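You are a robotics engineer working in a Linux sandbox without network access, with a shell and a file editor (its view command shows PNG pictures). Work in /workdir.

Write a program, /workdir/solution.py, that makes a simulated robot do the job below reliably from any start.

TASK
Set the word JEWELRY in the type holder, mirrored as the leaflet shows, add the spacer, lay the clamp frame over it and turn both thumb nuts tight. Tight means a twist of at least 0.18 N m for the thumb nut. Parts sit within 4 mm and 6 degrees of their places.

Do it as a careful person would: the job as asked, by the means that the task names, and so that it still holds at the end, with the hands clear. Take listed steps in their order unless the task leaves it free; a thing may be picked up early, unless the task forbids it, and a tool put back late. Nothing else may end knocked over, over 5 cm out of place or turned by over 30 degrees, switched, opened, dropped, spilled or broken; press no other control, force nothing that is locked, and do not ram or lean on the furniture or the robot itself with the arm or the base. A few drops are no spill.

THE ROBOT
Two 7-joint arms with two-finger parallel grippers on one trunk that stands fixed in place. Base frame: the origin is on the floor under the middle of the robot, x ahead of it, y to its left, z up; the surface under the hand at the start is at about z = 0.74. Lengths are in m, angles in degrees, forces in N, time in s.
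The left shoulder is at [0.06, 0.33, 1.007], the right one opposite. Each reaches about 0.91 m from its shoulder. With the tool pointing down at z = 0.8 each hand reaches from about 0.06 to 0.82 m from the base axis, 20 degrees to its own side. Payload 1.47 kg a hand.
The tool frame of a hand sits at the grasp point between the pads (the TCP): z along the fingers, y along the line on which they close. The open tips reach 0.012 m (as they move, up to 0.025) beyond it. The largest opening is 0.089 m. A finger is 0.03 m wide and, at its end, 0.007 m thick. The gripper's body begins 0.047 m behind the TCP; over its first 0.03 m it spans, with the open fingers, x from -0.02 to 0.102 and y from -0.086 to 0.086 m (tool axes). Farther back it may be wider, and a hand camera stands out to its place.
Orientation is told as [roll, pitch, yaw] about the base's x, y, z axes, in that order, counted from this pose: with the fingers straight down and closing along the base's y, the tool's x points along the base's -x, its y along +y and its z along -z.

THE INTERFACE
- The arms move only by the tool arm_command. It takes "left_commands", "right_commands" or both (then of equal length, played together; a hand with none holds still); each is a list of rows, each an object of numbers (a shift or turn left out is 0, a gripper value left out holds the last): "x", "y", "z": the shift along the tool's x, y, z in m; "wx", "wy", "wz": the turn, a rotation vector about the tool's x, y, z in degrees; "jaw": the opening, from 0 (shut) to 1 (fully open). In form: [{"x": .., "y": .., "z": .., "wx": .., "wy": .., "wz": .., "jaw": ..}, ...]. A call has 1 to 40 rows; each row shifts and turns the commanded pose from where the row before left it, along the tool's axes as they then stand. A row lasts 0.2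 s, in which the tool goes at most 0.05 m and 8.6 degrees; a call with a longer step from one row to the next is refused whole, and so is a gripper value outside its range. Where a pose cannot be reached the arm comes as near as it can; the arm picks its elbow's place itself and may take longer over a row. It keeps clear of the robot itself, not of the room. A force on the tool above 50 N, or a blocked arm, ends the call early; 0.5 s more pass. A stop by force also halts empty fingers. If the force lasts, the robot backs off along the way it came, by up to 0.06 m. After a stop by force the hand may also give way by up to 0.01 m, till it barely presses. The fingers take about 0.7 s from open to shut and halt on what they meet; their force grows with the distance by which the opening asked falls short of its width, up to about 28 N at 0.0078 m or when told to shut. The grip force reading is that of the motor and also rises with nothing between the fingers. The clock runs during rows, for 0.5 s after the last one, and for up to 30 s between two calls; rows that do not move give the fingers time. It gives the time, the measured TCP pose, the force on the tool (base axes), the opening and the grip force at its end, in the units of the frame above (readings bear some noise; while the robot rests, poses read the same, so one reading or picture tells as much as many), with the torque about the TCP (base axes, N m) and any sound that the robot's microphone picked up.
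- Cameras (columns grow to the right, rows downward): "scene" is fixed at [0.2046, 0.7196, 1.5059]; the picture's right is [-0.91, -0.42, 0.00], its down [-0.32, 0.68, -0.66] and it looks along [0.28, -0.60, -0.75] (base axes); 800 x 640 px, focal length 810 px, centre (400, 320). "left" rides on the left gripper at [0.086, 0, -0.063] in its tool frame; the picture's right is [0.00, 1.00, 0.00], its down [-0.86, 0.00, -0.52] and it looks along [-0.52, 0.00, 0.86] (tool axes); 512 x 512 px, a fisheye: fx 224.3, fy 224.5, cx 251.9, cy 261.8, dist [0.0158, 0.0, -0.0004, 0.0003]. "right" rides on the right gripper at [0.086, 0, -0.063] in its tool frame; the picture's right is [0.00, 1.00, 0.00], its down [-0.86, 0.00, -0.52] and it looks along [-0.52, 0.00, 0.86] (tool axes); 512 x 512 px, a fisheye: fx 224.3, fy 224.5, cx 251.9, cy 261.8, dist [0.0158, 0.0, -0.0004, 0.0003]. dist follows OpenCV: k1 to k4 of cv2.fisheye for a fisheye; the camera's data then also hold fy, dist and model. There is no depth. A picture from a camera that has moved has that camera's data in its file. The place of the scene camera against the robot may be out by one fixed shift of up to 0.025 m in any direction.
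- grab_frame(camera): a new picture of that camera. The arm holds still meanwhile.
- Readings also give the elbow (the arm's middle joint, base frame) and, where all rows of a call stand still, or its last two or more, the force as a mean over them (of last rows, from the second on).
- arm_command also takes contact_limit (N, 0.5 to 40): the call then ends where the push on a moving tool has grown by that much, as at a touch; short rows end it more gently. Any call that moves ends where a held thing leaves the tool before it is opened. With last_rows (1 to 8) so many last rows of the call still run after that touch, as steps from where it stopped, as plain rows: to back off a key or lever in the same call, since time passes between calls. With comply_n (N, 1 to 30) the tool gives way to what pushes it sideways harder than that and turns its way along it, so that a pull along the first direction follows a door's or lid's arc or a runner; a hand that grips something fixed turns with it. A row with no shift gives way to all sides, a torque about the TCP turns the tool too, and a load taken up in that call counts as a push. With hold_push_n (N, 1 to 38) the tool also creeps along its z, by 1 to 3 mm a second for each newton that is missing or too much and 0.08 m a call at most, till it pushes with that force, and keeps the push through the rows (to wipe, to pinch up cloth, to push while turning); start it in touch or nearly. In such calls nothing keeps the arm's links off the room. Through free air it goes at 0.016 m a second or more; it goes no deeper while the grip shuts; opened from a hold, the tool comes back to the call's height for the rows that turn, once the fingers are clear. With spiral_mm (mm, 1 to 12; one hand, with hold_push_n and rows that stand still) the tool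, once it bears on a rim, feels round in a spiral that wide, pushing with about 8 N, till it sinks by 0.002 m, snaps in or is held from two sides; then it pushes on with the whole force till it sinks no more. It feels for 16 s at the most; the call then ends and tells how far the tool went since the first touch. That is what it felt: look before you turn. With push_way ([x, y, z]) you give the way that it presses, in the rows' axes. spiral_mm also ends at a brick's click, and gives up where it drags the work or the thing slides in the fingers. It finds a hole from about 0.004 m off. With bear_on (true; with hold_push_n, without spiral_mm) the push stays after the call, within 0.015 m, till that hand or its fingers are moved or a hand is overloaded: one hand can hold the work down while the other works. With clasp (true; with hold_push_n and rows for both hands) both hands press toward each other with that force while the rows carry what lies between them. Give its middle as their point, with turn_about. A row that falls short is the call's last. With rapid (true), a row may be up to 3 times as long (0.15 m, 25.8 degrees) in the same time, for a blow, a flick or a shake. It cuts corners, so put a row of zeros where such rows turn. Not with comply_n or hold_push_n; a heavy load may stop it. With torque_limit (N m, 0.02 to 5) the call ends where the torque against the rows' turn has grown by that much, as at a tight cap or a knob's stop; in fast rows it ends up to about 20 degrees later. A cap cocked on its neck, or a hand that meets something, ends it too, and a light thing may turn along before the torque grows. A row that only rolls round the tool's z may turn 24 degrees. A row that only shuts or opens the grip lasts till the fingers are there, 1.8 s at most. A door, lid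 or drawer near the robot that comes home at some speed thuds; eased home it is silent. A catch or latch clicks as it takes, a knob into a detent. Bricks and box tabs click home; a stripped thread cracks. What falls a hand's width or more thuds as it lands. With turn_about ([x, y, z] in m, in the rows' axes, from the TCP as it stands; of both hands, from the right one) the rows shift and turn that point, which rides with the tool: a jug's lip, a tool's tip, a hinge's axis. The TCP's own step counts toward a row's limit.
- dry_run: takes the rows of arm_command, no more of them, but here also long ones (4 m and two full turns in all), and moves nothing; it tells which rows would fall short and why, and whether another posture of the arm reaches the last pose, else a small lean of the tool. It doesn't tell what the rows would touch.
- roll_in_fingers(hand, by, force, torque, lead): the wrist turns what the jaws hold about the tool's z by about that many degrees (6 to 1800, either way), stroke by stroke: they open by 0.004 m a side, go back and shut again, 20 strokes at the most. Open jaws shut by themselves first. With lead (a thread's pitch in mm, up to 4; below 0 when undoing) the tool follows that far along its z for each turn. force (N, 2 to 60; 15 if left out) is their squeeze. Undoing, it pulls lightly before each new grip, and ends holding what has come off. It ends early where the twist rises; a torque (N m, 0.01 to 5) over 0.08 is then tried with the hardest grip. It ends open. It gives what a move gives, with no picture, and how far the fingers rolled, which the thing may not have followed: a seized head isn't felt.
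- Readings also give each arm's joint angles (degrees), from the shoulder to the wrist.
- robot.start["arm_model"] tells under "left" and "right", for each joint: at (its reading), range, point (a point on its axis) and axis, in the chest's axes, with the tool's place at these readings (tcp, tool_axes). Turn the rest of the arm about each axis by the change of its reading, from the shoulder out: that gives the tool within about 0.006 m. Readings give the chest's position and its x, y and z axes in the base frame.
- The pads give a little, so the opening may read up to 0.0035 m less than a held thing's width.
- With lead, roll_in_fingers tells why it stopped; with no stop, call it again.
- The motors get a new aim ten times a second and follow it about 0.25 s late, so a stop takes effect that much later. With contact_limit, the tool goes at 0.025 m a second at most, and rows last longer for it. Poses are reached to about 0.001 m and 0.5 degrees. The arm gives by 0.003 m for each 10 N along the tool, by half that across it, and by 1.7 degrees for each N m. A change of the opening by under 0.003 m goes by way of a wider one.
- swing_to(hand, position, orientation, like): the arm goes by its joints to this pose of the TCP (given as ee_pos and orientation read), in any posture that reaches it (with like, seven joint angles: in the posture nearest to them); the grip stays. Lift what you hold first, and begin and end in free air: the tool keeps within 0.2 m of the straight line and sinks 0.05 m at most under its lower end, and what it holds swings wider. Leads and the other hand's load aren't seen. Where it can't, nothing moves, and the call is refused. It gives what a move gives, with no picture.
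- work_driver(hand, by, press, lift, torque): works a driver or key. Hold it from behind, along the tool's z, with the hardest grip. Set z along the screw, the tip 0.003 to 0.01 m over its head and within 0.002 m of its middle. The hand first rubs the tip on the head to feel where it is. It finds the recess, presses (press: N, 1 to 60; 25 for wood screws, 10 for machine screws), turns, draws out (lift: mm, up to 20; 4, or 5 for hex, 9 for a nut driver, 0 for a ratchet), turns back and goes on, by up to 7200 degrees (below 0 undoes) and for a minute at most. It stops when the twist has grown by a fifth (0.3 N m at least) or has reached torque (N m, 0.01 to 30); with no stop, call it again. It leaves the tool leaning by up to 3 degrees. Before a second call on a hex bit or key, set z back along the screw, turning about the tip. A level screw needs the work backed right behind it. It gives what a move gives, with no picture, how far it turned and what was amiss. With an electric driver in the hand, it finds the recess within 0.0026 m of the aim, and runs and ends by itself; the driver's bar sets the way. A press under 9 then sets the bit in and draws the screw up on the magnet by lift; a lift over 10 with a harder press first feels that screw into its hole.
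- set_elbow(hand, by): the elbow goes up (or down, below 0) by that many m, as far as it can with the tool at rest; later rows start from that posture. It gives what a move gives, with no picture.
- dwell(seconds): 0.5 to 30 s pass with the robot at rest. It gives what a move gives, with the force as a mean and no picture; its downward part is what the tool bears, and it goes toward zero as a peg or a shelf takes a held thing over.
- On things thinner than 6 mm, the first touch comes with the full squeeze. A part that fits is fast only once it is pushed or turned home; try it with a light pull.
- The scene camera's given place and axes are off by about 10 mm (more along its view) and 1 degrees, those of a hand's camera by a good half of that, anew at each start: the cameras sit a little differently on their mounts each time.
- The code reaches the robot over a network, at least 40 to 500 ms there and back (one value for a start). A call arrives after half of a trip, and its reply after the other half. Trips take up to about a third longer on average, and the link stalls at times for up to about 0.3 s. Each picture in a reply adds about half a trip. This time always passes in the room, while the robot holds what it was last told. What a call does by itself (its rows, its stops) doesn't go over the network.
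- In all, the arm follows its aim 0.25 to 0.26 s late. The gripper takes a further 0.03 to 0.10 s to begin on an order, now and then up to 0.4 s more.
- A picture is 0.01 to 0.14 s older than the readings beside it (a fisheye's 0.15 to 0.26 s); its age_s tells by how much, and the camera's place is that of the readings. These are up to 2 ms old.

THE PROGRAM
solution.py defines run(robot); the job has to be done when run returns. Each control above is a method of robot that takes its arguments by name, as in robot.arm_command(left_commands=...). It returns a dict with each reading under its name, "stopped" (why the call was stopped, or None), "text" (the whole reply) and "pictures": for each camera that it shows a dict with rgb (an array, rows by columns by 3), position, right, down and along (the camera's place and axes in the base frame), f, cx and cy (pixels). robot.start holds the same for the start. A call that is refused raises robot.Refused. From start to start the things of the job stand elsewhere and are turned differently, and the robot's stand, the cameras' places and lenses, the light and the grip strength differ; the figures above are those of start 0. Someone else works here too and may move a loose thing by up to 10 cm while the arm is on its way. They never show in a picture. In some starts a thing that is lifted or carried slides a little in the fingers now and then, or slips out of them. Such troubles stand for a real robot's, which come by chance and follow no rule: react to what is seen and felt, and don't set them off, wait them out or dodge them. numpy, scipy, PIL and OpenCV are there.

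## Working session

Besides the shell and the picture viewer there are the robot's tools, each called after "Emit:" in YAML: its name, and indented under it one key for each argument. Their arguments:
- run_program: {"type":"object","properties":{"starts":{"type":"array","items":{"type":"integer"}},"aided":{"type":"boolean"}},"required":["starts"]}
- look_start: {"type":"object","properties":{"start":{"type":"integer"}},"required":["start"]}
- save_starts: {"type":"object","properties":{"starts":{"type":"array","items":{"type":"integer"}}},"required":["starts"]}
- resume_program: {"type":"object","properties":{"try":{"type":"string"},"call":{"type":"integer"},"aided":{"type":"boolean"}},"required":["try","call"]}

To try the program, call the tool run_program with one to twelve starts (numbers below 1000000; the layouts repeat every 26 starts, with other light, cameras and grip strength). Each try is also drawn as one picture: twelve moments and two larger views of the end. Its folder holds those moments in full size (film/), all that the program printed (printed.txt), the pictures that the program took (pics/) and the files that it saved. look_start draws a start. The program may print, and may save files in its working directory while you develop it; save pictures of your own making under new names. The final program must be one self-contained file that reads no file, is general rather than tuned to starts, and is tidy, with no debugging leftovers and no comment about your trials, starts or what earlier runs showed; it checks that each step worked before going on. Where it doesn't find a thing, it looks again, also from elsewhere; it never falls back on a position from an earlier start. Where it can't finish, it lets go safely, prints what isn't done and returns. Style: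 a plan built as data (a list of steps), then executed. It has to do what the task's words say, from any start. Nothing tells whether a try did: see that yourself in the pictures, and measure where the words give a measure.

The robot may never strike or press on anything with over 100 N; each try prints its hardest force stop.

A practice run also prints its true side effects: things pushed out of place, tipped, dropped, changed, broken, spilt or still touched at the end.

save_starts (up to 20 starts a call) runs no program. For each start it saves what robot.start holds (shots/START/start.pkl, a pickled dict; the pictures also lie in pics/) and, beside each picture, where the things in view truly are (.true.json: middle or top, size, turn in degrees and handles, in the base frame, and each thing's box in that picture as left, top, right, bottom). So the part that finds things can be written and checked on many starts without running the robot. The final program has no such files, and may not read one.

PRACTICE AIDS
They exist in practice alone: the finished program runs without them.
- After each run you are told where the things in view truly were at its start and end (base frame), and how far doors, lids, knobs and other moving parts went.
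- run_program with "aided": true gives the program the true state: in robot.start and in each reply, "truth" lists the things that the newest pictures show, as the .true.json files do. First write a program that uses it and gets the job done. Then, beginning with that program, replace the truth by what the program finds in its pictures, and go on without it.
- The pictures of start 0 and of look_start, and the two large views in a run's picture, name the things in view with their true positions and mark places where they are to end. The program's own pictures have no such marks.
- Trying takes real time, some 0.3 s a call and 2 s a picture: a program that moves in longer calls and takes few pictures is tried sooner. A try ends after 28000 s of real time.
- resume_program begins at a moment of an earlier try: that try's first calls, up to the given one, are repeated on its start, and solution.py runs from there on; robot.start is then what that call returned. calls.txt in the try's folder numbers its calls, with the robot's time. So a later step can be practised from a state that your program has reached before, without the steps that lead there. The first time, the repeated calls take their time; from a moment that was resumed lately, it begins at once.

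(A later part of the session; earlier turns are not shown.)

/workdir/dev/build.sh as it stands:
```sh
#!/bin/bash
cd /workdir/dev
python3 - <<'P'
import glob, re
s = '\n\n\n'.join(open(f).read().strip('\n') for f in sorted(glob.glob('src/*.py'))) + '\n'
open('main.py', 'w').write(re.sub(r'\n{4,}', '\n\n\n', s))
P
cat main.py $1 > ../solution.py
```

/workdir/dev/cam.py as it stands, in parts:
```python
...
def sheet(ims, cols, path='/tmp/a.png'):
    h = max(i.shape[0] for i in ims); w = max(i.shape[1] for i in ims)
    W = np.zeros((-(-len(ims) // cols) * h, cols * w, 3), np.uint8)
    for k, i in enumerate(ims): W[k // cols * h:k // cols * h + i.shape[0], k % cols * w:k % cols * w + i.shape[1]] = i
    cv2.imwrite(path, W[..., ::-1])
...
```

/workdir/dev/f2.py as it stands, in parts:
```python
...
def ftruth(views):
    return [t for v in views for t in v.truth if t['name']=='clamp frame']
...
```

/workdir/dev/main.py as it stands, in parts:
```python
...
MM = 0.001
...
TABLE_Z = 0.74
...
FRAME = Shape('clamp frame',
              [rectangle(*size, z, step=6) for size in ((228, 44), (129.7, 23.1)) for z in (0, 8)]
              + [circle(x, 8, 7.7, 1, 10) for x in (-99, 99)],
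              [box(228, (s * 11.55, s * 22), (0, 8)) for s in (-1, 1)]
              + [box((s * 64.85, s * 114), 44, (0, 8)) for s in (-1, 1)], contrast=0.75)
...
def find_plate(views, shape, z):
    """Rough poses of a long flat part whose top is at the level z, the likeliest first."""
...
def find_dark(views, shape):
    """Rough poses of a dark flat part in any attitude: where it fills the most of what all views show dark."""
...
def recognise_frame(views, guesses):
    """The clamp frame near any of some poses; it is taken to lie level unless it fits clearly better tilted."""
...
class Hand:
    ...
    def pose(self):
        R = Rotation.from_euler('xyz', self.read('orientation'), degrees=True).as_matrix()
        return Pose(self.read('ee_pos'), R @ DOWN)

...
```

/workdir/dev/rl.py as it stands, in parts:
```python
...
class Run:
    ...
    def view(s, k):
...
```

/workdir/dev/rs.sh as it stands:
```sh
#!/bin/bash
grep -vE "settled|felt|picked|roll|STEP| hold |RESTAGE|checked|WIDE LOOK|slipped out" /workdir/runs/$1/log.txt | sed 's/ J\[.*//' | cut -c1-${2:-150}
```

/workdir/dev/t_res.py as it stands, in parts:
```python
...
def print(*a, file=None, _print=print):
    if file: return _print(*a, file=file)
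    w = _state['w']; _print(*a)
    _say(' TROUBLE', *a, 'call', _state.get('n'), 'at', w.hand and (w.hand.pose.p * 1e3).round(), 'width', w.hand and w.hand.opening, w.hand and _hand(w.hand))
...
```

Emit:
resume_program:
  try: "013_start6"
  call: 445
  aided: true

```text
start 6: the program ran to its end; ended at 2703 s after 978 calls; force stops 0; side effects: none; picture: runs/024_start6/film.png
truly, at the start (base frame, m): letter j type middle [0.631, 0.265, 0.76], turned -114.0 degrees; letter e type middle [0.711, 0.107, 0.752], turned -104.0 degrees; letter w type middle [0.491, 0.303, 0.752], turned -114.0 degrees; letter e type middle [0.649, -0.105, 0.752], turned 15.0 degrees; letter l type middle [0.592, 0.376, 0.747], turned 44.0 degrees; letter r type middle [0.574, 0.403, 0.752], turned -7.0 degrees; letter y type middle [0.565, 0.021, 0.752], turned 98.0 degrees; spacer middle [0.769, -0.08, 0.75], turned 82.0 degrees; clamp frame middle [0.623, -0.243, 0.756], turned 30.0 degrees; thumb nut middle [0.471, 0.087, 0.747], turned 156.0 degrees; thumb nut middle [0.72, -0.085, 0.747], turned 69.0 degrees; letter f type middle [0.604, 0.23, 0.76], turned -88.0 degrees; frame rest middle [0.623, -0.243, 0.746], turned -60.0 degrees; type holder middle [0.634, 0.05, 0.759], turned -90.0 degrees; type board middle [0.664, 0.28, 0.744], turned -90.0 degrees; letter p type middle [0.724, 0.28, 0.76], turned -89.0 degrees
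truly, at the end (base frame, m): letter j type middle [0.634, -0.008, 0.766], turned -90.0 degrees; letter e type middle [0.634, 0.005, 0.766], turned -90.0 degrees; letter w type middle [0.634, 0.024, 0.766], turned -90.0 degrees; letter e type middle [0.634, 0.043, 0.766], turned -90.0 degrees; letter l type middle [0.634, 0.057, 0.766], turned -90.0 degrees; letter r type middle [0.634, 0.073, 0.766], turned -90.0 degrees; letter y type middle [0.634, 0.09, 0.766], turned -90.0 degrees; spacer middle [0.634, 0.106, 0.764], turned 90.0 degrees; clamp frame middle [0.635, 0.05, 0.766], turned -90.0 degrees; thumb nut middle [0.634, -0.049, 0.777], turned -14.0 degrees; thumb nut middle [0.634, 0.149, 0.777], turned 123.0 degrees; ring pad middle [0.604, -0.465, 0.749], turned -95.0 degrees; ring box middle [0.614, -0.38, 0.757], turned -104.0 degrees; ring box middle [0.609, -0.55, 0.757], turned -84.0 degrees; letter f type middle [0.604, 0.23, 0.76], turned -88.0 degrees; earring pad middle [0.719, -0.46, 0.748], turned -86.0 degrees
Trying again: the part has slipped out of the fingers.
Trying again: the part has slipped out of the fingers.
Trying again: the part has slipped out of the fingers.
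Trying again: the part has slipped out of the fingers.
Trying again: the part has slipped out of the fingers.
Trying again: the part has slipped out of the fingers.
Trying again: the part has slipped out of the fingers.
Trying again: the fingers did not get hold of the clamp frame.
Trying again: the part has slipped out of the fingers.
Trying again: the fingers did not get hold of the clamp frame.
Trying again: the part has slipped out of the fingers.
Trying again: the part has slipped out of the fingers.
Trying again: the part has slipped out of the fingers.
Trying again: the part has slipped out of the fingers.
Trying again: the part has slipped out of the fingers.
Trying again: the part has slipped out of the fingers.
```

```bash
cd /workdir/dev; for d in 023_start16 024_start6; do echo == $d; ./rs.sh $d 130 | grep -vE "inspect|swing"; done
```

```text
== 023_start16
   0.0 RESUMED 526.1 526.1
 532.5  pick right w20.9 gap5.0 grip [ 9.9  0.  35.1] wind -34 -> -52 pitch 0 -> 0
 548.2  FORCED DROP spacer [  3.2 -34.   60.7] r[ -0.1  -0.3 -10.7]
 563.3    noted spacer m0.99 at [461.1 -28.2 746.9] y171 t90 | true off [-0.1  0.2  0.1] dy50 t90
 575.2  pick left w20.9 gap5.0 grip [-21.5   0.   31.7] wind 6 -> -97 pitch 59 -> -29
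 619.9  pick left w20.9 gap5.0 grip [ 9.9  0.  35.1] wind -100 -> -63 pitch 0 -> 0
 633.0  FORCED DROP spacer [-45.  -17.8  59.4] r[-0.1 -0.2 -7.4]
 647.9    noted spacer m0.75 at [524.9  58.6 752.6] y-68 t101 | true off [ 0.1  0.4 -0.6] dy1 t105
 659.5  pick left w13.8 gap5.0 grip [ 0.  26.2 17.6] wind -125 -> 0 pitch -30 -> 59
 704.2  pick left w20.9 gap5.0 grip [-9.9  0.  35.1] wind -89 -> 116 pitch 0 -> 0
 721.9  FORCED DROP spacer [-58.1   2.8  59.2] r[ 0.1 -0.4 -0.2]
 742.3    noted spacer m0.91 at [586.5  56.5 768.3] y-90 t20 | true off [-0.5  0.5 -0.3] dy-0 t19
 759.2  pick left w20.9 gap2.5 grip [-9.9  0.  37.1] wind -61 -> -63 pitch 1 -> 0
 798.1  pick right w44.0 gap5.0 grip [ 0.   0.  21.4] wind -16 -> -57 pitch 0 -> 0
 813.7  FORCED DROP clamp frame [178.   55.7  73.4] r[ -0.2   0.2 -42.7]
 829.3    noted clamp frame m1.15 at [ 640.5 -177.6  751.5] y48 t3 | true off [ 0.5 -0.4 -0.5] dy0 t4
 829.3    dropped from list spacer m0.62 at [ 746.2 -232.2  749.6] y-71 t175 | true off [-162.2  288.2   14.4] dy-19 t0
 843.5  pick right w44.0 gap5.0 grip [ 0.   0.  21.4] wind -32 -> 122 pitch 3 -> 0
 862.1  FORCED DROP clamp frame [ 9.8  1.5 74.1] r[ 0.2  0.4 14. ]
 894.4  survey [0. 0. 0.]
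 936.7    noted clamp frame m1.14 at [586.4  -9.4 783.2] y104 t0 | true off [-0.4  0.4 -0.2] dy-180 t0
 955.7  pick left w44.0 gap5.0 grip [ 0.   0.  21.4] wind -43 -> -57 pitch 0 -> 0
 972.0  FORCED DROP clamp frame [-0.3 -0.5 72.9] r[ 0.   0.2 -0. ]
 987.3    noted clamp frame m0.93 at [584.4   0.4 766.2] y-90 t0 | true off [-0.4 -0.4 -0.2] dy-0 t0
1003.7  pick left w44.0 gap5.0 grip [ 0.   0.  24.9] wind -57 -> 122 pitch 0 -> 0
1019.0  FORCED DROP clamp frame [ 0.8 -0.1 70.3] r[  0.   -0.2 -85.7]
1036.6    noted clamp frame m1.11 at [583.9  -0.8 783.6] y5 t0 | true off [ 0.1 -0.2 -0.6] dy0 t0
1052.0  pick left w44.0 gap5.0 grip [30.   0.  21.4] wind 35 -> -55 pitch 0 -> 0
1097.6  pick right w26.5 gap5.0 grip [ 0.   0.  28.9] wind 79 -> 53 pitch 0 -> 0
1115.5  FORCED DROP thumb nut [99.4 17.7 67. ] r[ -0.1  -0.  -56.3]
1133.2    noted thumb nut m0.73 at [ 601.8 -100.3  776.6] y0 t0 | true off [ 0.2 -0.7  0.4] dy-80 t0
1145.1  pick right w26.5 gap5.0 grip [ 0.   0.  28.9] wind 22 -> -126 pitch 0 -> 0
1166.2  FORCED DROP thumb nut [93.9 10.2 65.8] r[ 0.1 -0.  55.1]
1179.3    noted thumb nut m0.76 at [595.  -92.5 778.7] y-1 t12 | true off [ 0.  -0.5  0.3] dy84 t13
1209.7  pick right w26.5 gap5.0 grip [ 0.   0.  28.9] wind -35 -> 23 pitch -10 -> 0
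1413.7  pick right w26.5 gap5.0 grip [ 0.   0.  28.9] wind 51 -> 69 pitch 0 -> 0
1432.9  FORCED DROP thumb nut [-92.8  -0.2  66.6] r[-0.2 -0.2 87.8]
1450.8    noted thumb nut m0.58 at [584.   77.5 784.2] y-153 t90 | true off [ 0.  -0.5 -0.2] dy155 t90
1484.6  pick left w25.9 gap5.0 grip [-20.9   0.    7. ] wind -62 -> -150 pitch 0 -> 0
1528.3  pick left w25.9 gap5.0 grip [-20.1   0.   20.7] wind -149 -> 0 pitch -14 -> 59
1566.9  pick left w26.5 gap5.0 grip [ 0.   0.  28.9] wind -110 -> 23 pitch 0 -> 0
1590.0  FORCED DROP thumb nut [-88.3   5.9  65.4] r[ 0.2  0.2 62.6]
1607.5    noted thumb nut m0.78 at [590.7  88.6 779.2] y-33 t11 | true off [ 0.3  0.4 -0.2] dy138 t12
1636.8  pick left w26.5 gap5.0 grip [ 0.   0.  28.9] wind -68 -> -126 pitch -8 -> 0
1840.0 END cpu 152 views 136
== 024_start6
   0.0 RESUMED 702.1 702.1
 716.4  pick right w13.8 gap5.0 grip [ 0.   1.6 31.9] wind 27 -> 0 pitch 15 -> 14
 754.5  pick left w20.9 gap5.0 grip [ 9.9  0.  35.1] wind -17 -> -69 pitch 0 -> 0
 773.6  FORCED DROP spacer [-61.2 -20.2  59.7] r[-0.2  0.1  8.7]
 810.8  COMB [('spacer m0.94 at [613.3 111.3 772.2] y106 t0', '| true off [-0.3 -0.3 -0.2] dy0 t0')]
 852.1  pick left w20.9 gap5.0 grip [ 9.9  0.  35.1] wind -53 -> -69 pitch 0 -> 0
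 866.1  FORCED DROP spacer [-56.    0.8  58.3] r[0.1 0.1 0.1]
 893.2    noted spacer m0.89 at [633.7 105.7 764.4] y92 t0 | true off [ 0.3  0.3 -0.4] dy-1 t0
 893.2  COMB []
 934.4  pick left w20.9 gap5.0 grip [ 9.9  0.  35.1] wind 111 -> 110 pitch 0 -> 0
 952.6  FORCED DROP spacer [-59.1  -3.8  58.1] r[ -0.3  -0.3 -12.1]
 983.8  COMB [('spacer m0.94 at [631.5 105.8 768.6] y87 t19', '| true off [ 0.5  0.2 -0.6] dy1 t19')]
1025.0  pick left w20.9 gap5.0 grip [12.   0.  39.6] wind -73 -> -101 pitch 1 -> 0
1059.1  pick left w20.9 gap5.0 grip [-9.9  0.  35.1] wind -97 -> 110 pitch 0 -> 0
1090.8    noted spacer m0.96 at [538.2  42.8 750.6] y89 t0 | true off [ 0.8  0.2 -0.6] dy-1 t0
1103.0  pick left w20.9 gap5.0 grip [ 9.9  0.  35.1] wind -60 -> -69 pitch 0 -> 0
1142.1  pick right w44.0 gap5.0 grip [ 0.   0.  21.4] wind -21 -> -56 pitch 0 -> 0
1159.2  FORCED DROP clamp frame [194.8  -7.8  73.3] r[ -0.3   0.2 -40.1]
1175.6    noted clamp frame m0.94 at [ 625.3 -144.8  752.3] y49 t4 | true off [ 0.7 -0.2 -0.3] dy-0 t4
1191.4  pick right w44.0 gap5.0 grip [ 0.   0.  21.4] wind -30 -> 123 pitch 3 -> 0
1209.0  FORCED DROP clamp frame [77.4 -4.7 73.6] r[ 1.2  1.1 55.6]
1227.7    noted clamp frame m0.95 at [607.3 -35.2 765.8] y-41 t12 | true off [-0.3  0.2 -0.8] dy0 t12
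1227.7    noted thumb nut m0.83 at [719.5 -85.1 747. ] y-0 t0 | true off [0.5 0.1 0. ] dy69 t0
1227.7    dropped from list thumb nut m0.84 at [719.6 -85.2 747. ] y-0 t0 | true off [0.4 0.2 0. ] dy69 t0
1244.4  pick right w44.0 gap5.0 grip [30.   0.  24.9] wind -113 -> -58 pitch -9 -> 0
1259.8  FORCED DROP clamp frame [10.1 -3.8 69.8] r[ 1.5 -0.3  6.6]
1275.3    noted clamp frame m0.87 at [585.7  36.6 753.2] y-90 t24 | true off [ 0.3  0.4 -0.2] dy0 t24
1291.9  pick right w44.0 gap2.5 grip [ 0.   0.  29.4] wind -54 -> -21 pitch 0 -> 0
1316.2    noted clamp frame m0.90 at [573.5  37.9 744.1] y-90 t0 | true off [-0.5  0.1 -0.1] dy0 t0
1335.3  DRAG clamp frame m0.98 at [573.4  37.9 744.1] y-90 t0
1344.1   drag move stopped in row 6 (right hand): the force on the tool changed by as much as was asked; the commanded pose now li
1352.6   drag move None [532.   49.2 772. ] F[ 3.1 -1.3  6.5]
1367.4    noted clamp frame m1.03 at [532.8  49.6 744.3] y98 t0 | true off [ 0.2  0.4 -0.3] dy-180 t0
1367.4   dragged ['clamp frame m1.03 at [532.8  49.6 744.3] y98 t0']
1389.7  pick left w44.0 gap5.0 grip [ 0.   0.  24.9] wind -51 -> -63 pitch 0 -> 0
1404.7  FORCED DROP clamp frame [  0.6 -18.2  70.5] r[-0.2  0.2  1.5]
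1420.9    noted clamp frame m1.10 at [581.   49.1 751.7] y-90 t21 | true off [ 0.  -0.1  0.3] dy-0 t21
1438.3  pick right w44.0 gap2.5 grip [ 0.   0.  29.4] wind -53 -> -21 pitch 0 -> 0
1466.3    noted clamp frame m0.94 at [570.5  51.2 744.1] y-90 t0 | true off [-0.5 -0.2 -0.1] dy0 t0
1497.9  DRAG clamp frame m1.11 at [570.5  50.9 744.1] y-90 t0
1506.7   drag move None [566.3  50.1 765.2] F[-0.2  0.6 -0.3]
1515.3   drag move None [525.2  50.7 764.5] F[2.6 0.3 6.2]
1529.6    noted clamp frame m1.19 at [526.8  50.2 744.4] y-91 t0 | true off [ 0.2 -0.2 -0.4] dy-0 t0
1529.6   dragged ['clamp frame m1.19 at [526.8  50.2 744.4] y-91 t0']
1546.5  pick left w44.0 gap5.0 grip [ 0.   0.  24.9] wind 120 -> 116 pitch 0 -> 0
1592.8  pick right w26.5 gap5.0 grip [ 0.   0.  28.9] wind -134 -> -63 pitch 0 -> 0
1616.1  FORCED DROP thumb nut [93.3  4.8 65.5] r[-0.  -0.1 -9. ]
1632.1    noted thumb nut m0.81 at [729.3  -5.7 747. ] y-180 t180 | true off [-0.3  0.7  0. ] dy23 t180
1645.6  pick right w26.5 gap5.0 grip [ 0.   0.  28.9] wind 50 -> 56 pitch 0 -> 0
1663.1  FORCED DROP thumb nut [118.7  -0.7  66.4] r[ 0.2  0.1 86.6]
1681.8    noted thumb nut m0.78 at [633.8 -99.8 747. ] y180 t180 | true off [ 0.2 -0.2 -0. ] dy105 t180
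1695.8  pick right w25.9 gap5.0 grip [ -1.8   0.  -17.2] wind 25 -> 0 pitch 15 -> 14
1733.6  pick right w25.9 gap5.0 grip [ 13.8  -0.  -14.9] wind 0 -> 0 pitch 60 -> -14
1773.7  pick left w25.9 gap5.0 grip [-20.1   0.   20.7] wind -107 -> 0 pitch -15 -> 59
1822.1  pick right w26.5 gap5.0 grip [ 0.   0.  28.9] wind 69 -> 26 pitch 0 -> 0
2022.4  pick right w25.9 gap5.0 grip [  0.    0.  -13.9] wind -68 -> -50 pitch 0 -> 0
2060.4  pick right w25.9 gap5.0 grip [ 13.8  -0.  -14.9] wind 39 -> 0 pitch 60 -> -14
2105.7  pick right w25.9 gap5.0 grip [-15.9   0.   26.6] wind 0 -> 0 pitch 60 -> -14
2142.1    noted thumb nut m0.65 at [548.4  37.  753. ] y-173 t90 | true off [ 0.6 -0.   1. ] dy72 t90
2163.2  pick right w25.9 gap5.0 grip [-20.1   0.   20.7] wind 46 -> 0 pitch -14 -> 59
2209.7  pick left w26.5 gap5.0 grip [ 0.   0.  28.9] wind -117 -> -132 pitch 0 -> 0
2240.1    noted thumb nut m0.79 at [517.6  38.4 747. ] y0 t0 | true off [ 0.4  0.6 -0. ] dy-15 t0
2252.2  pick left w26.5 gap5.0 grip [ 0.   0.  28.9] wind -87 -> 47 pitch 0 -> 0
2270.2  FORCED DROP thumb nut [-101.4   -2.5   66.8] r[ 0.1  0.1 52.9]
2288.9    noted thumb nut m0.64 at [618.1 192.2 753. ] y-160 t90 | true off [-0.1 -0.2  1. ] dy96 t90
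2313.8  pick left w14.0 gap5.0 grip [-23.1  -4.    7. ] wind -51 -> -100 pitch 0 -> 0
2355.4  pick left w25.9 gap5.0 grip [-15.9   0.   26.6] wind -10 -> 0 pitch 59 -> -14
2397.9  pick left w26.5 gap5.0 grip [ 0.   0.  28.9] wind -57 -> -102 pitch 0 -> 0
2413.5  FORCED DROP thumb nut [-100.     5.    64.4] r[ 0.1  0.3 67.1]
2428.8    noted thumb nut m0.71 at [642.1 150.1 781.5] y21 t39 | true off [ 0.9 -0.1 -0.5] dy-142 t40
2461.1  pick left w25.9 gap5.0 grip [-6.3  0.  30.3] wind 32 -> 0 pitch 6 -> 45
2513.2  pick left w26.5 gap5.0 grip [ 0.   0.  28.9] wind 60 -> -12 pitch 0 -> 0
2702.8 END cpu 285 views 209
```

```bash
cd /workdir/dev; ./build.sh; export OMP_NUM_THREADS=1; cat > f11.py <<'E'
from o4 import *
from f2 import ftruth
import main
r=Run('023_start16'); ks=[k for k,l in enumerate(r.log) if 863<l['t']<895]; print(ks)
ims=[]
for k in (ks[0],ks[4]):
    views=[r.view(i) for i in range(k,k+4)]; c=np.array(ftruth(views)[0]['centre']); d=main.darkness; main.darkness=lambda *a:1
    for src,gs in (('plate',find_plate(views,FRAME,TABLE_Z+20*MM)),('dark',find_dark(views,FRAME))):
      for g in gs:
        t=recognise_frame(views,[g]); print(src,((g(FRAME.middle)-c)*1e3).round(),round(g.yaw),round(g.tilt),'->',((t.middle-c)*1e3).round(1),round(t.pose.tilt),'m%.2f d%.2f'%(t.merit,d(views,t.pose(FRAME.points))))
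    main.darkness=d
    if k==ks[0]: ims=[v.image.astype(np.uint8)[:400,40:470].copy() for v in views]+[np.dstack([v.dark*255]*3).astype(np.uint8)[:400,40:470].copy() for v in views]
sheet(ims,4)
E
python3 f11.py
```

```text
[46, 47, 48, 49, 50, 51, 52, 53]
plate [ 48. 167. -27.] -3 0 -> [ 52.4 186.9 -39.7] 1 m0.51 d0.07
plate [-28.   5. -27.] -90 0 -> [-17.9   4.1 -23.7] 0 m0.43 d0.47
plate [  8.  -3. -27.] -78 0 -> [ -0.2   4.2 -20.7] 0 m0.37 d0.72
plate [ -4.  37. -27.] -81 0 -> [ -4.4  29.3 -21.5] 0 m0.36 d0.65
dark [289.  -3.   7.] 84 31 -> [324.5   0.2 -13.4] 33 m0.67 d0.10
dark [ 18.   4. -14.] 104 78 -> [ 20.4   3.5 -18.3] 84 m0.55 d0.84
dark [ 18.   5. -15.] 104 77 -> [ 20.4   3.5 -18.3] 84 m0.55 d0.83
dark [290.  -3.   7.] 84 30 -> [321.8  -5.2 -12.2] 34 m0.70 d0.10
plate [ 48. 171. -27.] -3 0 -> [ 52.3 186.8 -38.5] 2 m0.53 d0.05
plate [-28.   3. -27.] -90 0 -> [-17.8   6.8 -22. ] 0 m0.44 d0.46
plate [  0.  41. -27.] -78 0 -> [ -6.5  36.  -23.8] 0 m0.35 d0.59
plate [-10. -47. -27.] -99 0 -> [ -8.3 -45.1 -24.6] 0 m0.31 d0.30
dark [288.  -0.   6.] 86 29 -> [320.5 -14.   -8.4] 30 m0.66 d0.01
dark [ 20.   3. -15.] 104 79 -> [ 20.1   5.5 -18.3] 84 m0.55 d0.83
dark [ 20.   4. -17.] 104 79 -> [ 20.1   5.5 -18.3] 84 m0.55 d0.83
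dark [289.  -0.   6.] 85 29 -> [311.8 -13.3  -4.5] 29 m0.67 d0.02
```

View /tmp/a.png

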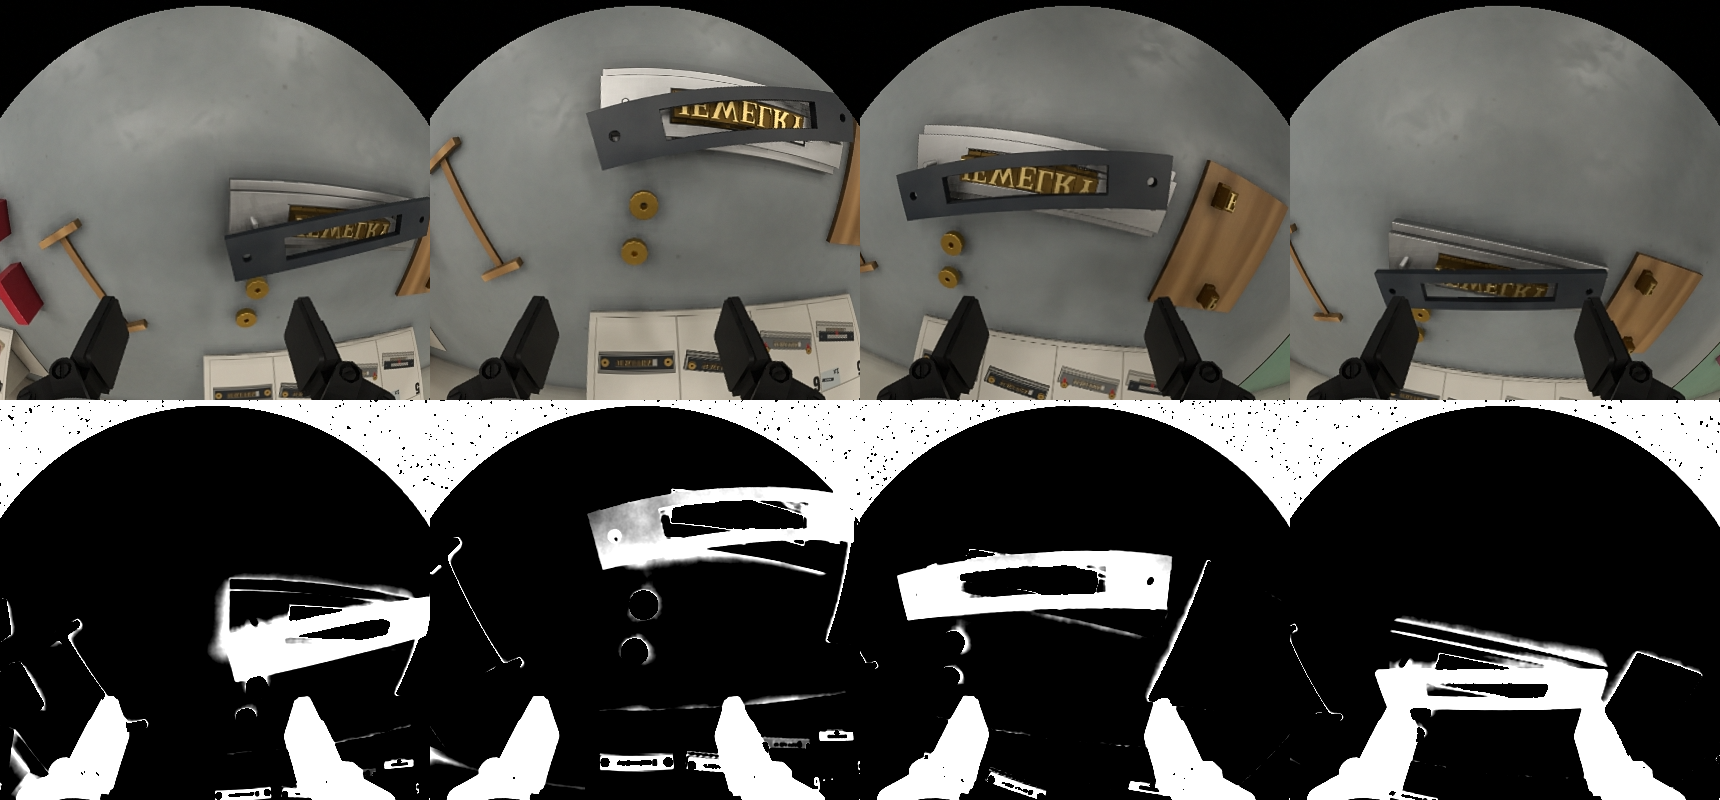

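```bash
cd /workdir/dev; ls; wc -l src/*.py; cat build.sh; diff -r src src_022_backup && echo same
```

```text
b1.py
b2.py
b3.py
b4.py
base.py
build.sh
c1.py
cal.pkl
cam.py
cs.py
d1.py
d2.py
d3.py
d4.py
d5.py
d6.py
data.py
dims.py
dims2.py
e1.txt
ed.py
f1.py
f10.py
f11.py
f2.py
f3.py
f4.py
f5.py
f6.py
f7.py
f8.py
f9.py
fit.py
g1.py
g2.py
glyph.py
glyphs.pkl
h1.py
h2.py
k1.py
last.py
lay.py
lg.sh
m1.py
main.py
mk_exp.py
mk_resume.py
mounts.pkl
o1.py
o2.py
o3.py
o4.py
r1.py
r2.py
rl.py
rs.sh
src
src_014_backup
src_019_backup
src_022_backup
t_both.py
t_collect.py
t_drop.py
t_drop2.py
t_exp.py
t_log.py
t_res.py
t_state.py
truth.py
v1.py
v2.py
v3.py
   18 src/00_head.py
  127 src/10_geometry.py
  122 src/20_parts.py
   95 src/25_gripper.py
  334 src/30_vision.py
  264 src/35_things.py
  197 src/40_hand.py
   80 src/45_moves.py
  408 src/50_work.py
   47 src/60_plan.py
 1692 total
#!/bin/bash
cd /workdir/dev
python3 - <<'P'
import glob, re
s = '\n\n\n'.join(open(f).read().strip('\n') for f in sorted(glob.glob('src/*.py'))) + '\n'
open('main.py', 'w').write(re.sub(r'\n{4,}', '\n\n\n', s))
P
cat main.py $1 > ../solution.py
same
```

```bash
cd /workdir/dev; cat src/00_head.py src/10_geometry.py src/20_parts.py
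```

```text
"""Sets JEWELRY in the type holder, adds the spacer, lays the clamp frame over it and tightens both thumb nuts.

All places come from the hand cameras: edge models of the parts are fitted to the pictures, after the cameras have
been calibrated on the holder. The job itself is the list PLAN at the end of this file.
"""
import re
from collections import namedtuple
from copy import copy
from functools import cached_property, partial
from itertools import chain, islice, product
from operator import itemgetter

import cv2
import numpy as np
from scipy.ndimage import map_coordinates
from scipy.optimize import differential_evolution
from scipy.spatial.transform import Rotation

# ---------------------------------------------------------------- geometry

X, Y, Z = np.eye(3)
MM = 0.001


def turn(axis, degrees):
    return Rotation.from_rotvec(np.radians(degrees) * np.asarray(axis, float)).as_matrix()


def rotvec(R):
    return Rotation.from_matrix(R).as_rotvec()


def heading(v):
    return np.degrees(np.arctan2(v[1], v[0]))


def wrap(degrees):
    return (degrees + 180) % 360 - 180


def unit(v):
    return v / (np.linalg.norm(v, axis=-1, keepdims=True) + 1e-12)


def grid(*axes):
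    return np.stack(np.meshgrid(*axes, indexing='ij'), -1).reshape(-1, len(axes)).astype(float)


class Pose:
    """A rigid placement. `a @ b` chains two of them, `a(points)` maps points."""

    def __init__(self, p=(0, 0, 0), R=np.eye(3)):
        self.p, self.R = np.array(p, float), np.array(R, float)

    def __call__(self, points):
        return np.asarray(points) @ self.R.T + self.p

    def __matmul__(self, other):
        return Pose(self(other.p), self.R @ other.R)

    def inv(self):
        return Pose(-self.R.T @ self.p, self.R.T)

    def moved(self, shift, spin=(0, 0, 0)):
        return Pose(self.p + shift, Rotation.from_rotvec(spin).as_matrix() @ self.R)

    def to(self, other):
        """The shift and the rotation vector that lead to another pose."""
        return np.r_[other.p - self.p, rotvec(other.R @ self.R.T)]

    def is_like(self, other):
        return np.linalg.norm(other.p - self.p) < 6 * MM and np.sum(self.R * other.R) > 1 + 2 * np.cos(np.radians(20))

    def raised(self, height):
        return Pose(self.p + height * Z, self.R)

    def spun(self, degrees):
        """Turned about its own z."""
        return Pose(self.p, self.R @ turn(Z, degrees))

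    @property
    def yaw(self):
        return heading(self.R[:, 0])

    @property
    def tilt(self):
        return np.degrees(np.arccos(np.clip(self.R[2, 2], -1, 1)))


def shadowed(eye, points, boxes):
    """Which points are hidden from the eye by boxes, each given as (low corner, high corner)."""
    ray = eye - points
    faces = np.asarray(boxes) + [[0.15 * MM], [-0.15 * MM]]
    a, b = ((faces[:, k, None] - points) / np.where(np.abs(ray) < 1e-9, 1e-9, ray) for k in (0, 1))
    enter, leave = np.minimum(a, b).max(2), np.maximum(a, b).min(2)
    return ((leave > np.maximum(enter, 0)) & (enter < 1)).any(0)


def box(x, y, z):
    """A box from three ranges in mm; a single number stands for a range about zero of that length."""
    spans = [(-s / 2, s / 2) if np.isscalar(s) else sorted(s) for s in (x, y, z)]
    return np.array(spans, float).T * MM


def surface(boxes, step):
    """Points on the faces of boxes, at most `step` apart."""
    points = []
    for low, high in boxes:
        inside = grid(*(np.linspace(a, b, int((b - a) / step) + 2) for a, b in zip(low, high)))
        points.append(inside[((inside == low) | (inside == high)).any(1)])
    return np.vstack(points)


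class Solids:
    """Boxes in space, from pairs of a pose and its boxes."""

    def __init__(self, solids):
        parts = [(pose.R, pose((low + high) / 2), (high - low) / 2) for pose, boxes in solids for low, high in boxes]
        self.axes, self.middles, self.halves = map(np.array, zip(*parts))

    def gaps(self, points):
        """From each box to each point, negative inside."""
        out = np.abs((np.atleast_2d(points) - self.middles[:, None]) @ self.axes) - self.halves[:, None]
        return np.linalg.norm(np.maximum(out, 0), axis=2) + np.minimum(out.max(2), 0)

    def clearance(self, points):
        return self.gaps(points).min()

    def gap_to(self, pose, boxes):
        """The least gap to other boxes at a pose, each pair taken along the axis that parts it best."""
        low, high = np.swapaxes(boxes, 0, 1)
        own = self.axes.transpose(0, 2, 1)
        crossed = unit(np.cross(own[:, :, None], pose.R.T)).reshape(-1, 9, 3)
        ways = np.concatenate([own, np.broadcast_to(pose.R.T, own.shape), crossed], 1)
        apart = np.abs(ways @ (self.middles[..., None] - pose((low + high) / 2).T))
        reach = np.abs(ways @ self.axes) @ self.halves[..., None] + np.abs(ways @ pose.R) @ (high - low).T / 2
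        return (apart - reach).max(1).min()

    def tops(self, place, margin):
        """The heights of the boxes that lie over or under a place, or within a margin of it."""
        level = np.c_[np.tile(place[:2], (len(self.middles), 1)), self.middles[:, 2]]
        tops = self.middles[:, 2] + (np.abs(self.axes[:, 2]) * self.halves).sum(1)
        return tops[self.gaps(level).diagonal() < margin]


# ---------------------------------------------------------------- the parts

TABLE_Z = 0.74
POCKET_END, POCKET_FLOOR, DECK, STUD = 64 * MM, 14 * MM, 21 * MM, 99 * MM

TYPE_WIDTHS = dict(J=11.9, E=14.9, W=23.3, L=13.7, R=16.8, Y=17.8, F=13.0, P=15.9)
TYPE_FACES = """
+++++++... .++++++++++++ ++++...........++++++ ......++++++ .....++++++++++ +++++...++++++++ +++++++++++ ...+++++++++++
+####++... +###+++#####+ ###+...........+####+ ......+####+ ...+##########+ +###+....+####++ ##++++###++ .++###+#####++
.+###+.... +#+....+###+. +##.....+#.....+###+. .......###+. ...###+..+###+. ..##.....+####+. +.....###.. +###+...####..
.+###+.... ++......###+. .+#....+##+....+###+. .......+##+. ..+##+....###.. ..+#+....+###+.. +.....###.. ####....###+..
.+###+.... .+......###+. .+#+...+###....+###+. .......+##+. ..+##+....###+. ...#+...+####... +.....###.. ####....####..
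.+###+.... ........###+. .+#+...####....####.. .......+##+. ..+##+....###+. ...+#+..+###+... ......###.. ###+....####..
.+###+.... ...+....###+. ..++..+####+..+###+.. .......+##+. ..+##+....###+. ....++.+####.... ......###.. ####....####..
.+###+.... ..+++..+###+. ..+#..+####+..+###+.. .......+##+. ..+###....###+. ....+#+####+.... .++...###.. ####....####..
.+###+.... ..+########+. ..+#+.####+#..+###... .......+##+. ...+##++.+###+. .....######..... .++..+###.. +###+...####..
.+###+.... ..+#++++###+. ..+#++###++#++###+... .......+##+. ....+########+. .....+####+..... .+#######.. .+####+#####..
.+###+.... ...+...+###+. ...+#####..+#+###+... .......+##+. ....+###++###+. ......####...... .+++.+###.. ..+++#######..
.+###+.... ........###+. ...+####+..+#####.... .......+##+. ....+##+..###+. ......####...... .++...###.. .......+####..
.+###+.... ........###+. ...+####+...####+.... +......+##+. ...+###...###+. ......###+...... ......###.. ........####..
.+###+...+ +.......###+. ...+####....+###+.... +......+##+. ...###+...###+. ......###+...... ......###.. ........####..
..###+...+ #+......###+. ....+##+....+###..... ++.....+##+. ..+###....###+. ......###+...... ......###.. ........####..
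..+##+..+# #+.....+###+. ....+##+.....##+..... ++.....###+. .+###+...+###+. .....+####...... ......###+. .......+####..
...+###### ############+ ....+##......+#+..... ###++######+ +####...++###++ ....++####++.... ....+####+. .....++######+
.....+++++ +++++++++++++ .....++......++...... ++++++++++++ ++++....+++++++ ....++++++++.... ....+++++++ .....+++++++++
"""


def line(a, b, brighter=(0, 0, 0), step=2.5):
    """Samples of a straight edge given in mm: place, direction, and the way to its brighter side if known."""
    a, b = np.array(a, float), np.array(b, float)
    count = max(2, round(np.linalg.norm(b - a) / step))
    places = a + (np.arange(count)[:, None] + 0.5) / count * (b - a)
    return np.hstack([places * MM, np.tile(unit(b - a), (count, 1)), np.tile(brighter, (count, 1))])


def rectangle(length, width, z, outside=0, step=2.5):
    x, y = length / 2, width / 2
    return np.vstack([line((-x, s * y, z), (x, s * y, z), outside * s * Y, step) for s in (-1, 1)]
                     + [line((s * x, -y, z), (s * x, y, z), outside * s * X) for s in (-1, 1)])


def posts(length, width, low, high):
    return np.vstack([line((x, y, low), (x, y, high)) for x, y in grid((-1, 1), (-1, 1)) * (length, width) / 2])


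def circle(x, z, diameter, outside=0, count=24):
    out = np.array([turn(Z, a)[:, 0] for a in np.arange(count) * 360 / count])
    return np.hstack([([x, 0, z] + out * diameter / 2) * MM, np.cross(Z, out), outside * out])


def placed(edges, pose):
    return np.hstack([pose(edges[:, :3]), edges[:, 3:6] @ pose.R.T, edges[:, 6:] @ pose.R.T])


class Shape:
    """A part's edges and the boxes that fill it, about the middle of its underside.

    rests: the ways in which it can lie on a table. spins: the turns about its z that leave its outline the same.
    contrast: the share of its edges that a good picture shows, against that of a brass part.
    """

    def __init__(self, name, edges, boxes, rests=(), spins=(0, 180), contrast=1.0):
        self.name, self.edges, self.boxes = name, np.vstack(edges), boxes
        self.rests, self.spins, self.contrast, self.face = [np.eye(3), *rests], spins, contrast, None
        self.size = np.ptp(np.vstack(boxes), axis=0)
        self.middle = Z * self.size[2] / 2
        self.points = surface(boxes, 8 * MM)

    def seen(self, view, pose):
        edges = placed(self.edges[~shadowed(pose.inv()(view.camera.p), self.edges[:, :3], self.boxes)], pose)
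        return edges[view.sees(edges[:, :3])]

    def resting(self, R, place, level):
        """The pose with the axes R that has its middle over the place and its lowest corner at the level."""
        return Pose([*(place[:2] - (R @ self.middle)[:2]), level - (self.points @ R[2]).min()], R)


class Block(Shape):
    """A letter or the spacer: a body on a longer foot. It may stand, lie on a side or an end, or stand on its head."""
    BODY, FOOT, FOOT_TOP = 20.85, 26.8, 7.6

    def __init__(self, name, width, height, face=None, **options):
        w = width - 0.45
        edges = [rectangle(w, self.FOOT, 0), rectangle(w, self.FOOT, self.FOOT_TOP), rectangle(w, self.BODY, height),
                 posts(w, self.FOOT, 0, self.FOOT_TOP), posts(w, self.BODY, self.FOOT_TOP, height)]
        boxes = [box(w, self.FOOT, (0, self.FOOT_TOP)), box(w, self.BODY, (0, height))]
        if face is not None:
            boxes.append(box(w - 5, 16, (0, 25)))
        super().__init__(name, edges, boxes, (turn(Y, 90), turn(X, 101.4), turn(X, 180)), **options)
        self.width, self.face = width * MM, face


def letters():
    faces = zip(*(row.split() for row in TYPE_FACES.split('\n')[1:-1]))
    for (name, width), rows in zip(TYPE_WIDTHS.items(), faces):
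        face = np.array([['.+#'.index(c) for c in row] for row in rows], np.float32)
        yield name, Block(f'letter {name}', width, 22.5, cv2.resize(face, None, fx=2, fy=2))


LETTERS = dict(letters())
SPACER = Block('spacer', 14.2, 21.1, contrast=0.82)
NUT = Shape('thumb nut',
            [circle(0, 14, 26.3), circle(0, 14, 6.25, 1, 10), circle(0, 4.65, 26.3), circle(0, 0, 6.25, 1, 10)],
            [box(*26.3 * turn(Z, a)[:2, 0], (4.65, 14)) for a in (10, 27, 45, 63, 80)] + [box(11, 11, (0, 14))],
            rests=(turn(Y, 90), turn(Y, 180)), spins=range(0, 360, 30))
FRAME = Shape('clamp frame',
              [rectangle(*size, z, step=6) for size in ((228, 44), (129.7, 23.1)) for z in (0, 8)]
              + [circle(x, 8, 7.7, 1, 10) for x in (-99, 99)],
              [box(228, (s * 11.55, s * 22), (0, 8)) for s in (-1, 1)]
              + [box((s * 64.85, s * 114), 44, (0, 8)) for s in (-1, 1)], contrast=0.75)
BOARD = Shape('type board', [rectangle(150, 180, 8, step=6)], [box(150, 180, (0, 8))])
HOLDER = Shape('type holder', [rectangle(130.4, 30.4, 21, 1, step=4), rectangle(240, 51.2, 21, step=6)]
               + [line((-120, y, 13.8), (120, y, 13.8), step=6) for y in (-34.4, 34.4)]
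               + [line((120 * x, 26 * y, 13.8), (120 * x, 34 * y, 13.8)) for x, y in grid((-1, 1), (-1, 1))],
               [box(240, 69, (0, 13.8))] + [part for s in (-1, 1) for part in (
                   box(240, (s * 14.6, s * 25.6), (0, 21)), box((s * 64.5, s * 120), 51.2, (0, 21)),
                   box((s * 96, s * 102), 6, (0, 38)))])
FRAME_REST = [box(170, 12, (0, 12)), box((74, 86), 70, (0, 12)), box((-74, -86), 70, (0, 12))]
TABLE = (Pose([0.6, 0, TABLE_Z]), [box(900, 2000, (-50, 0))])
```

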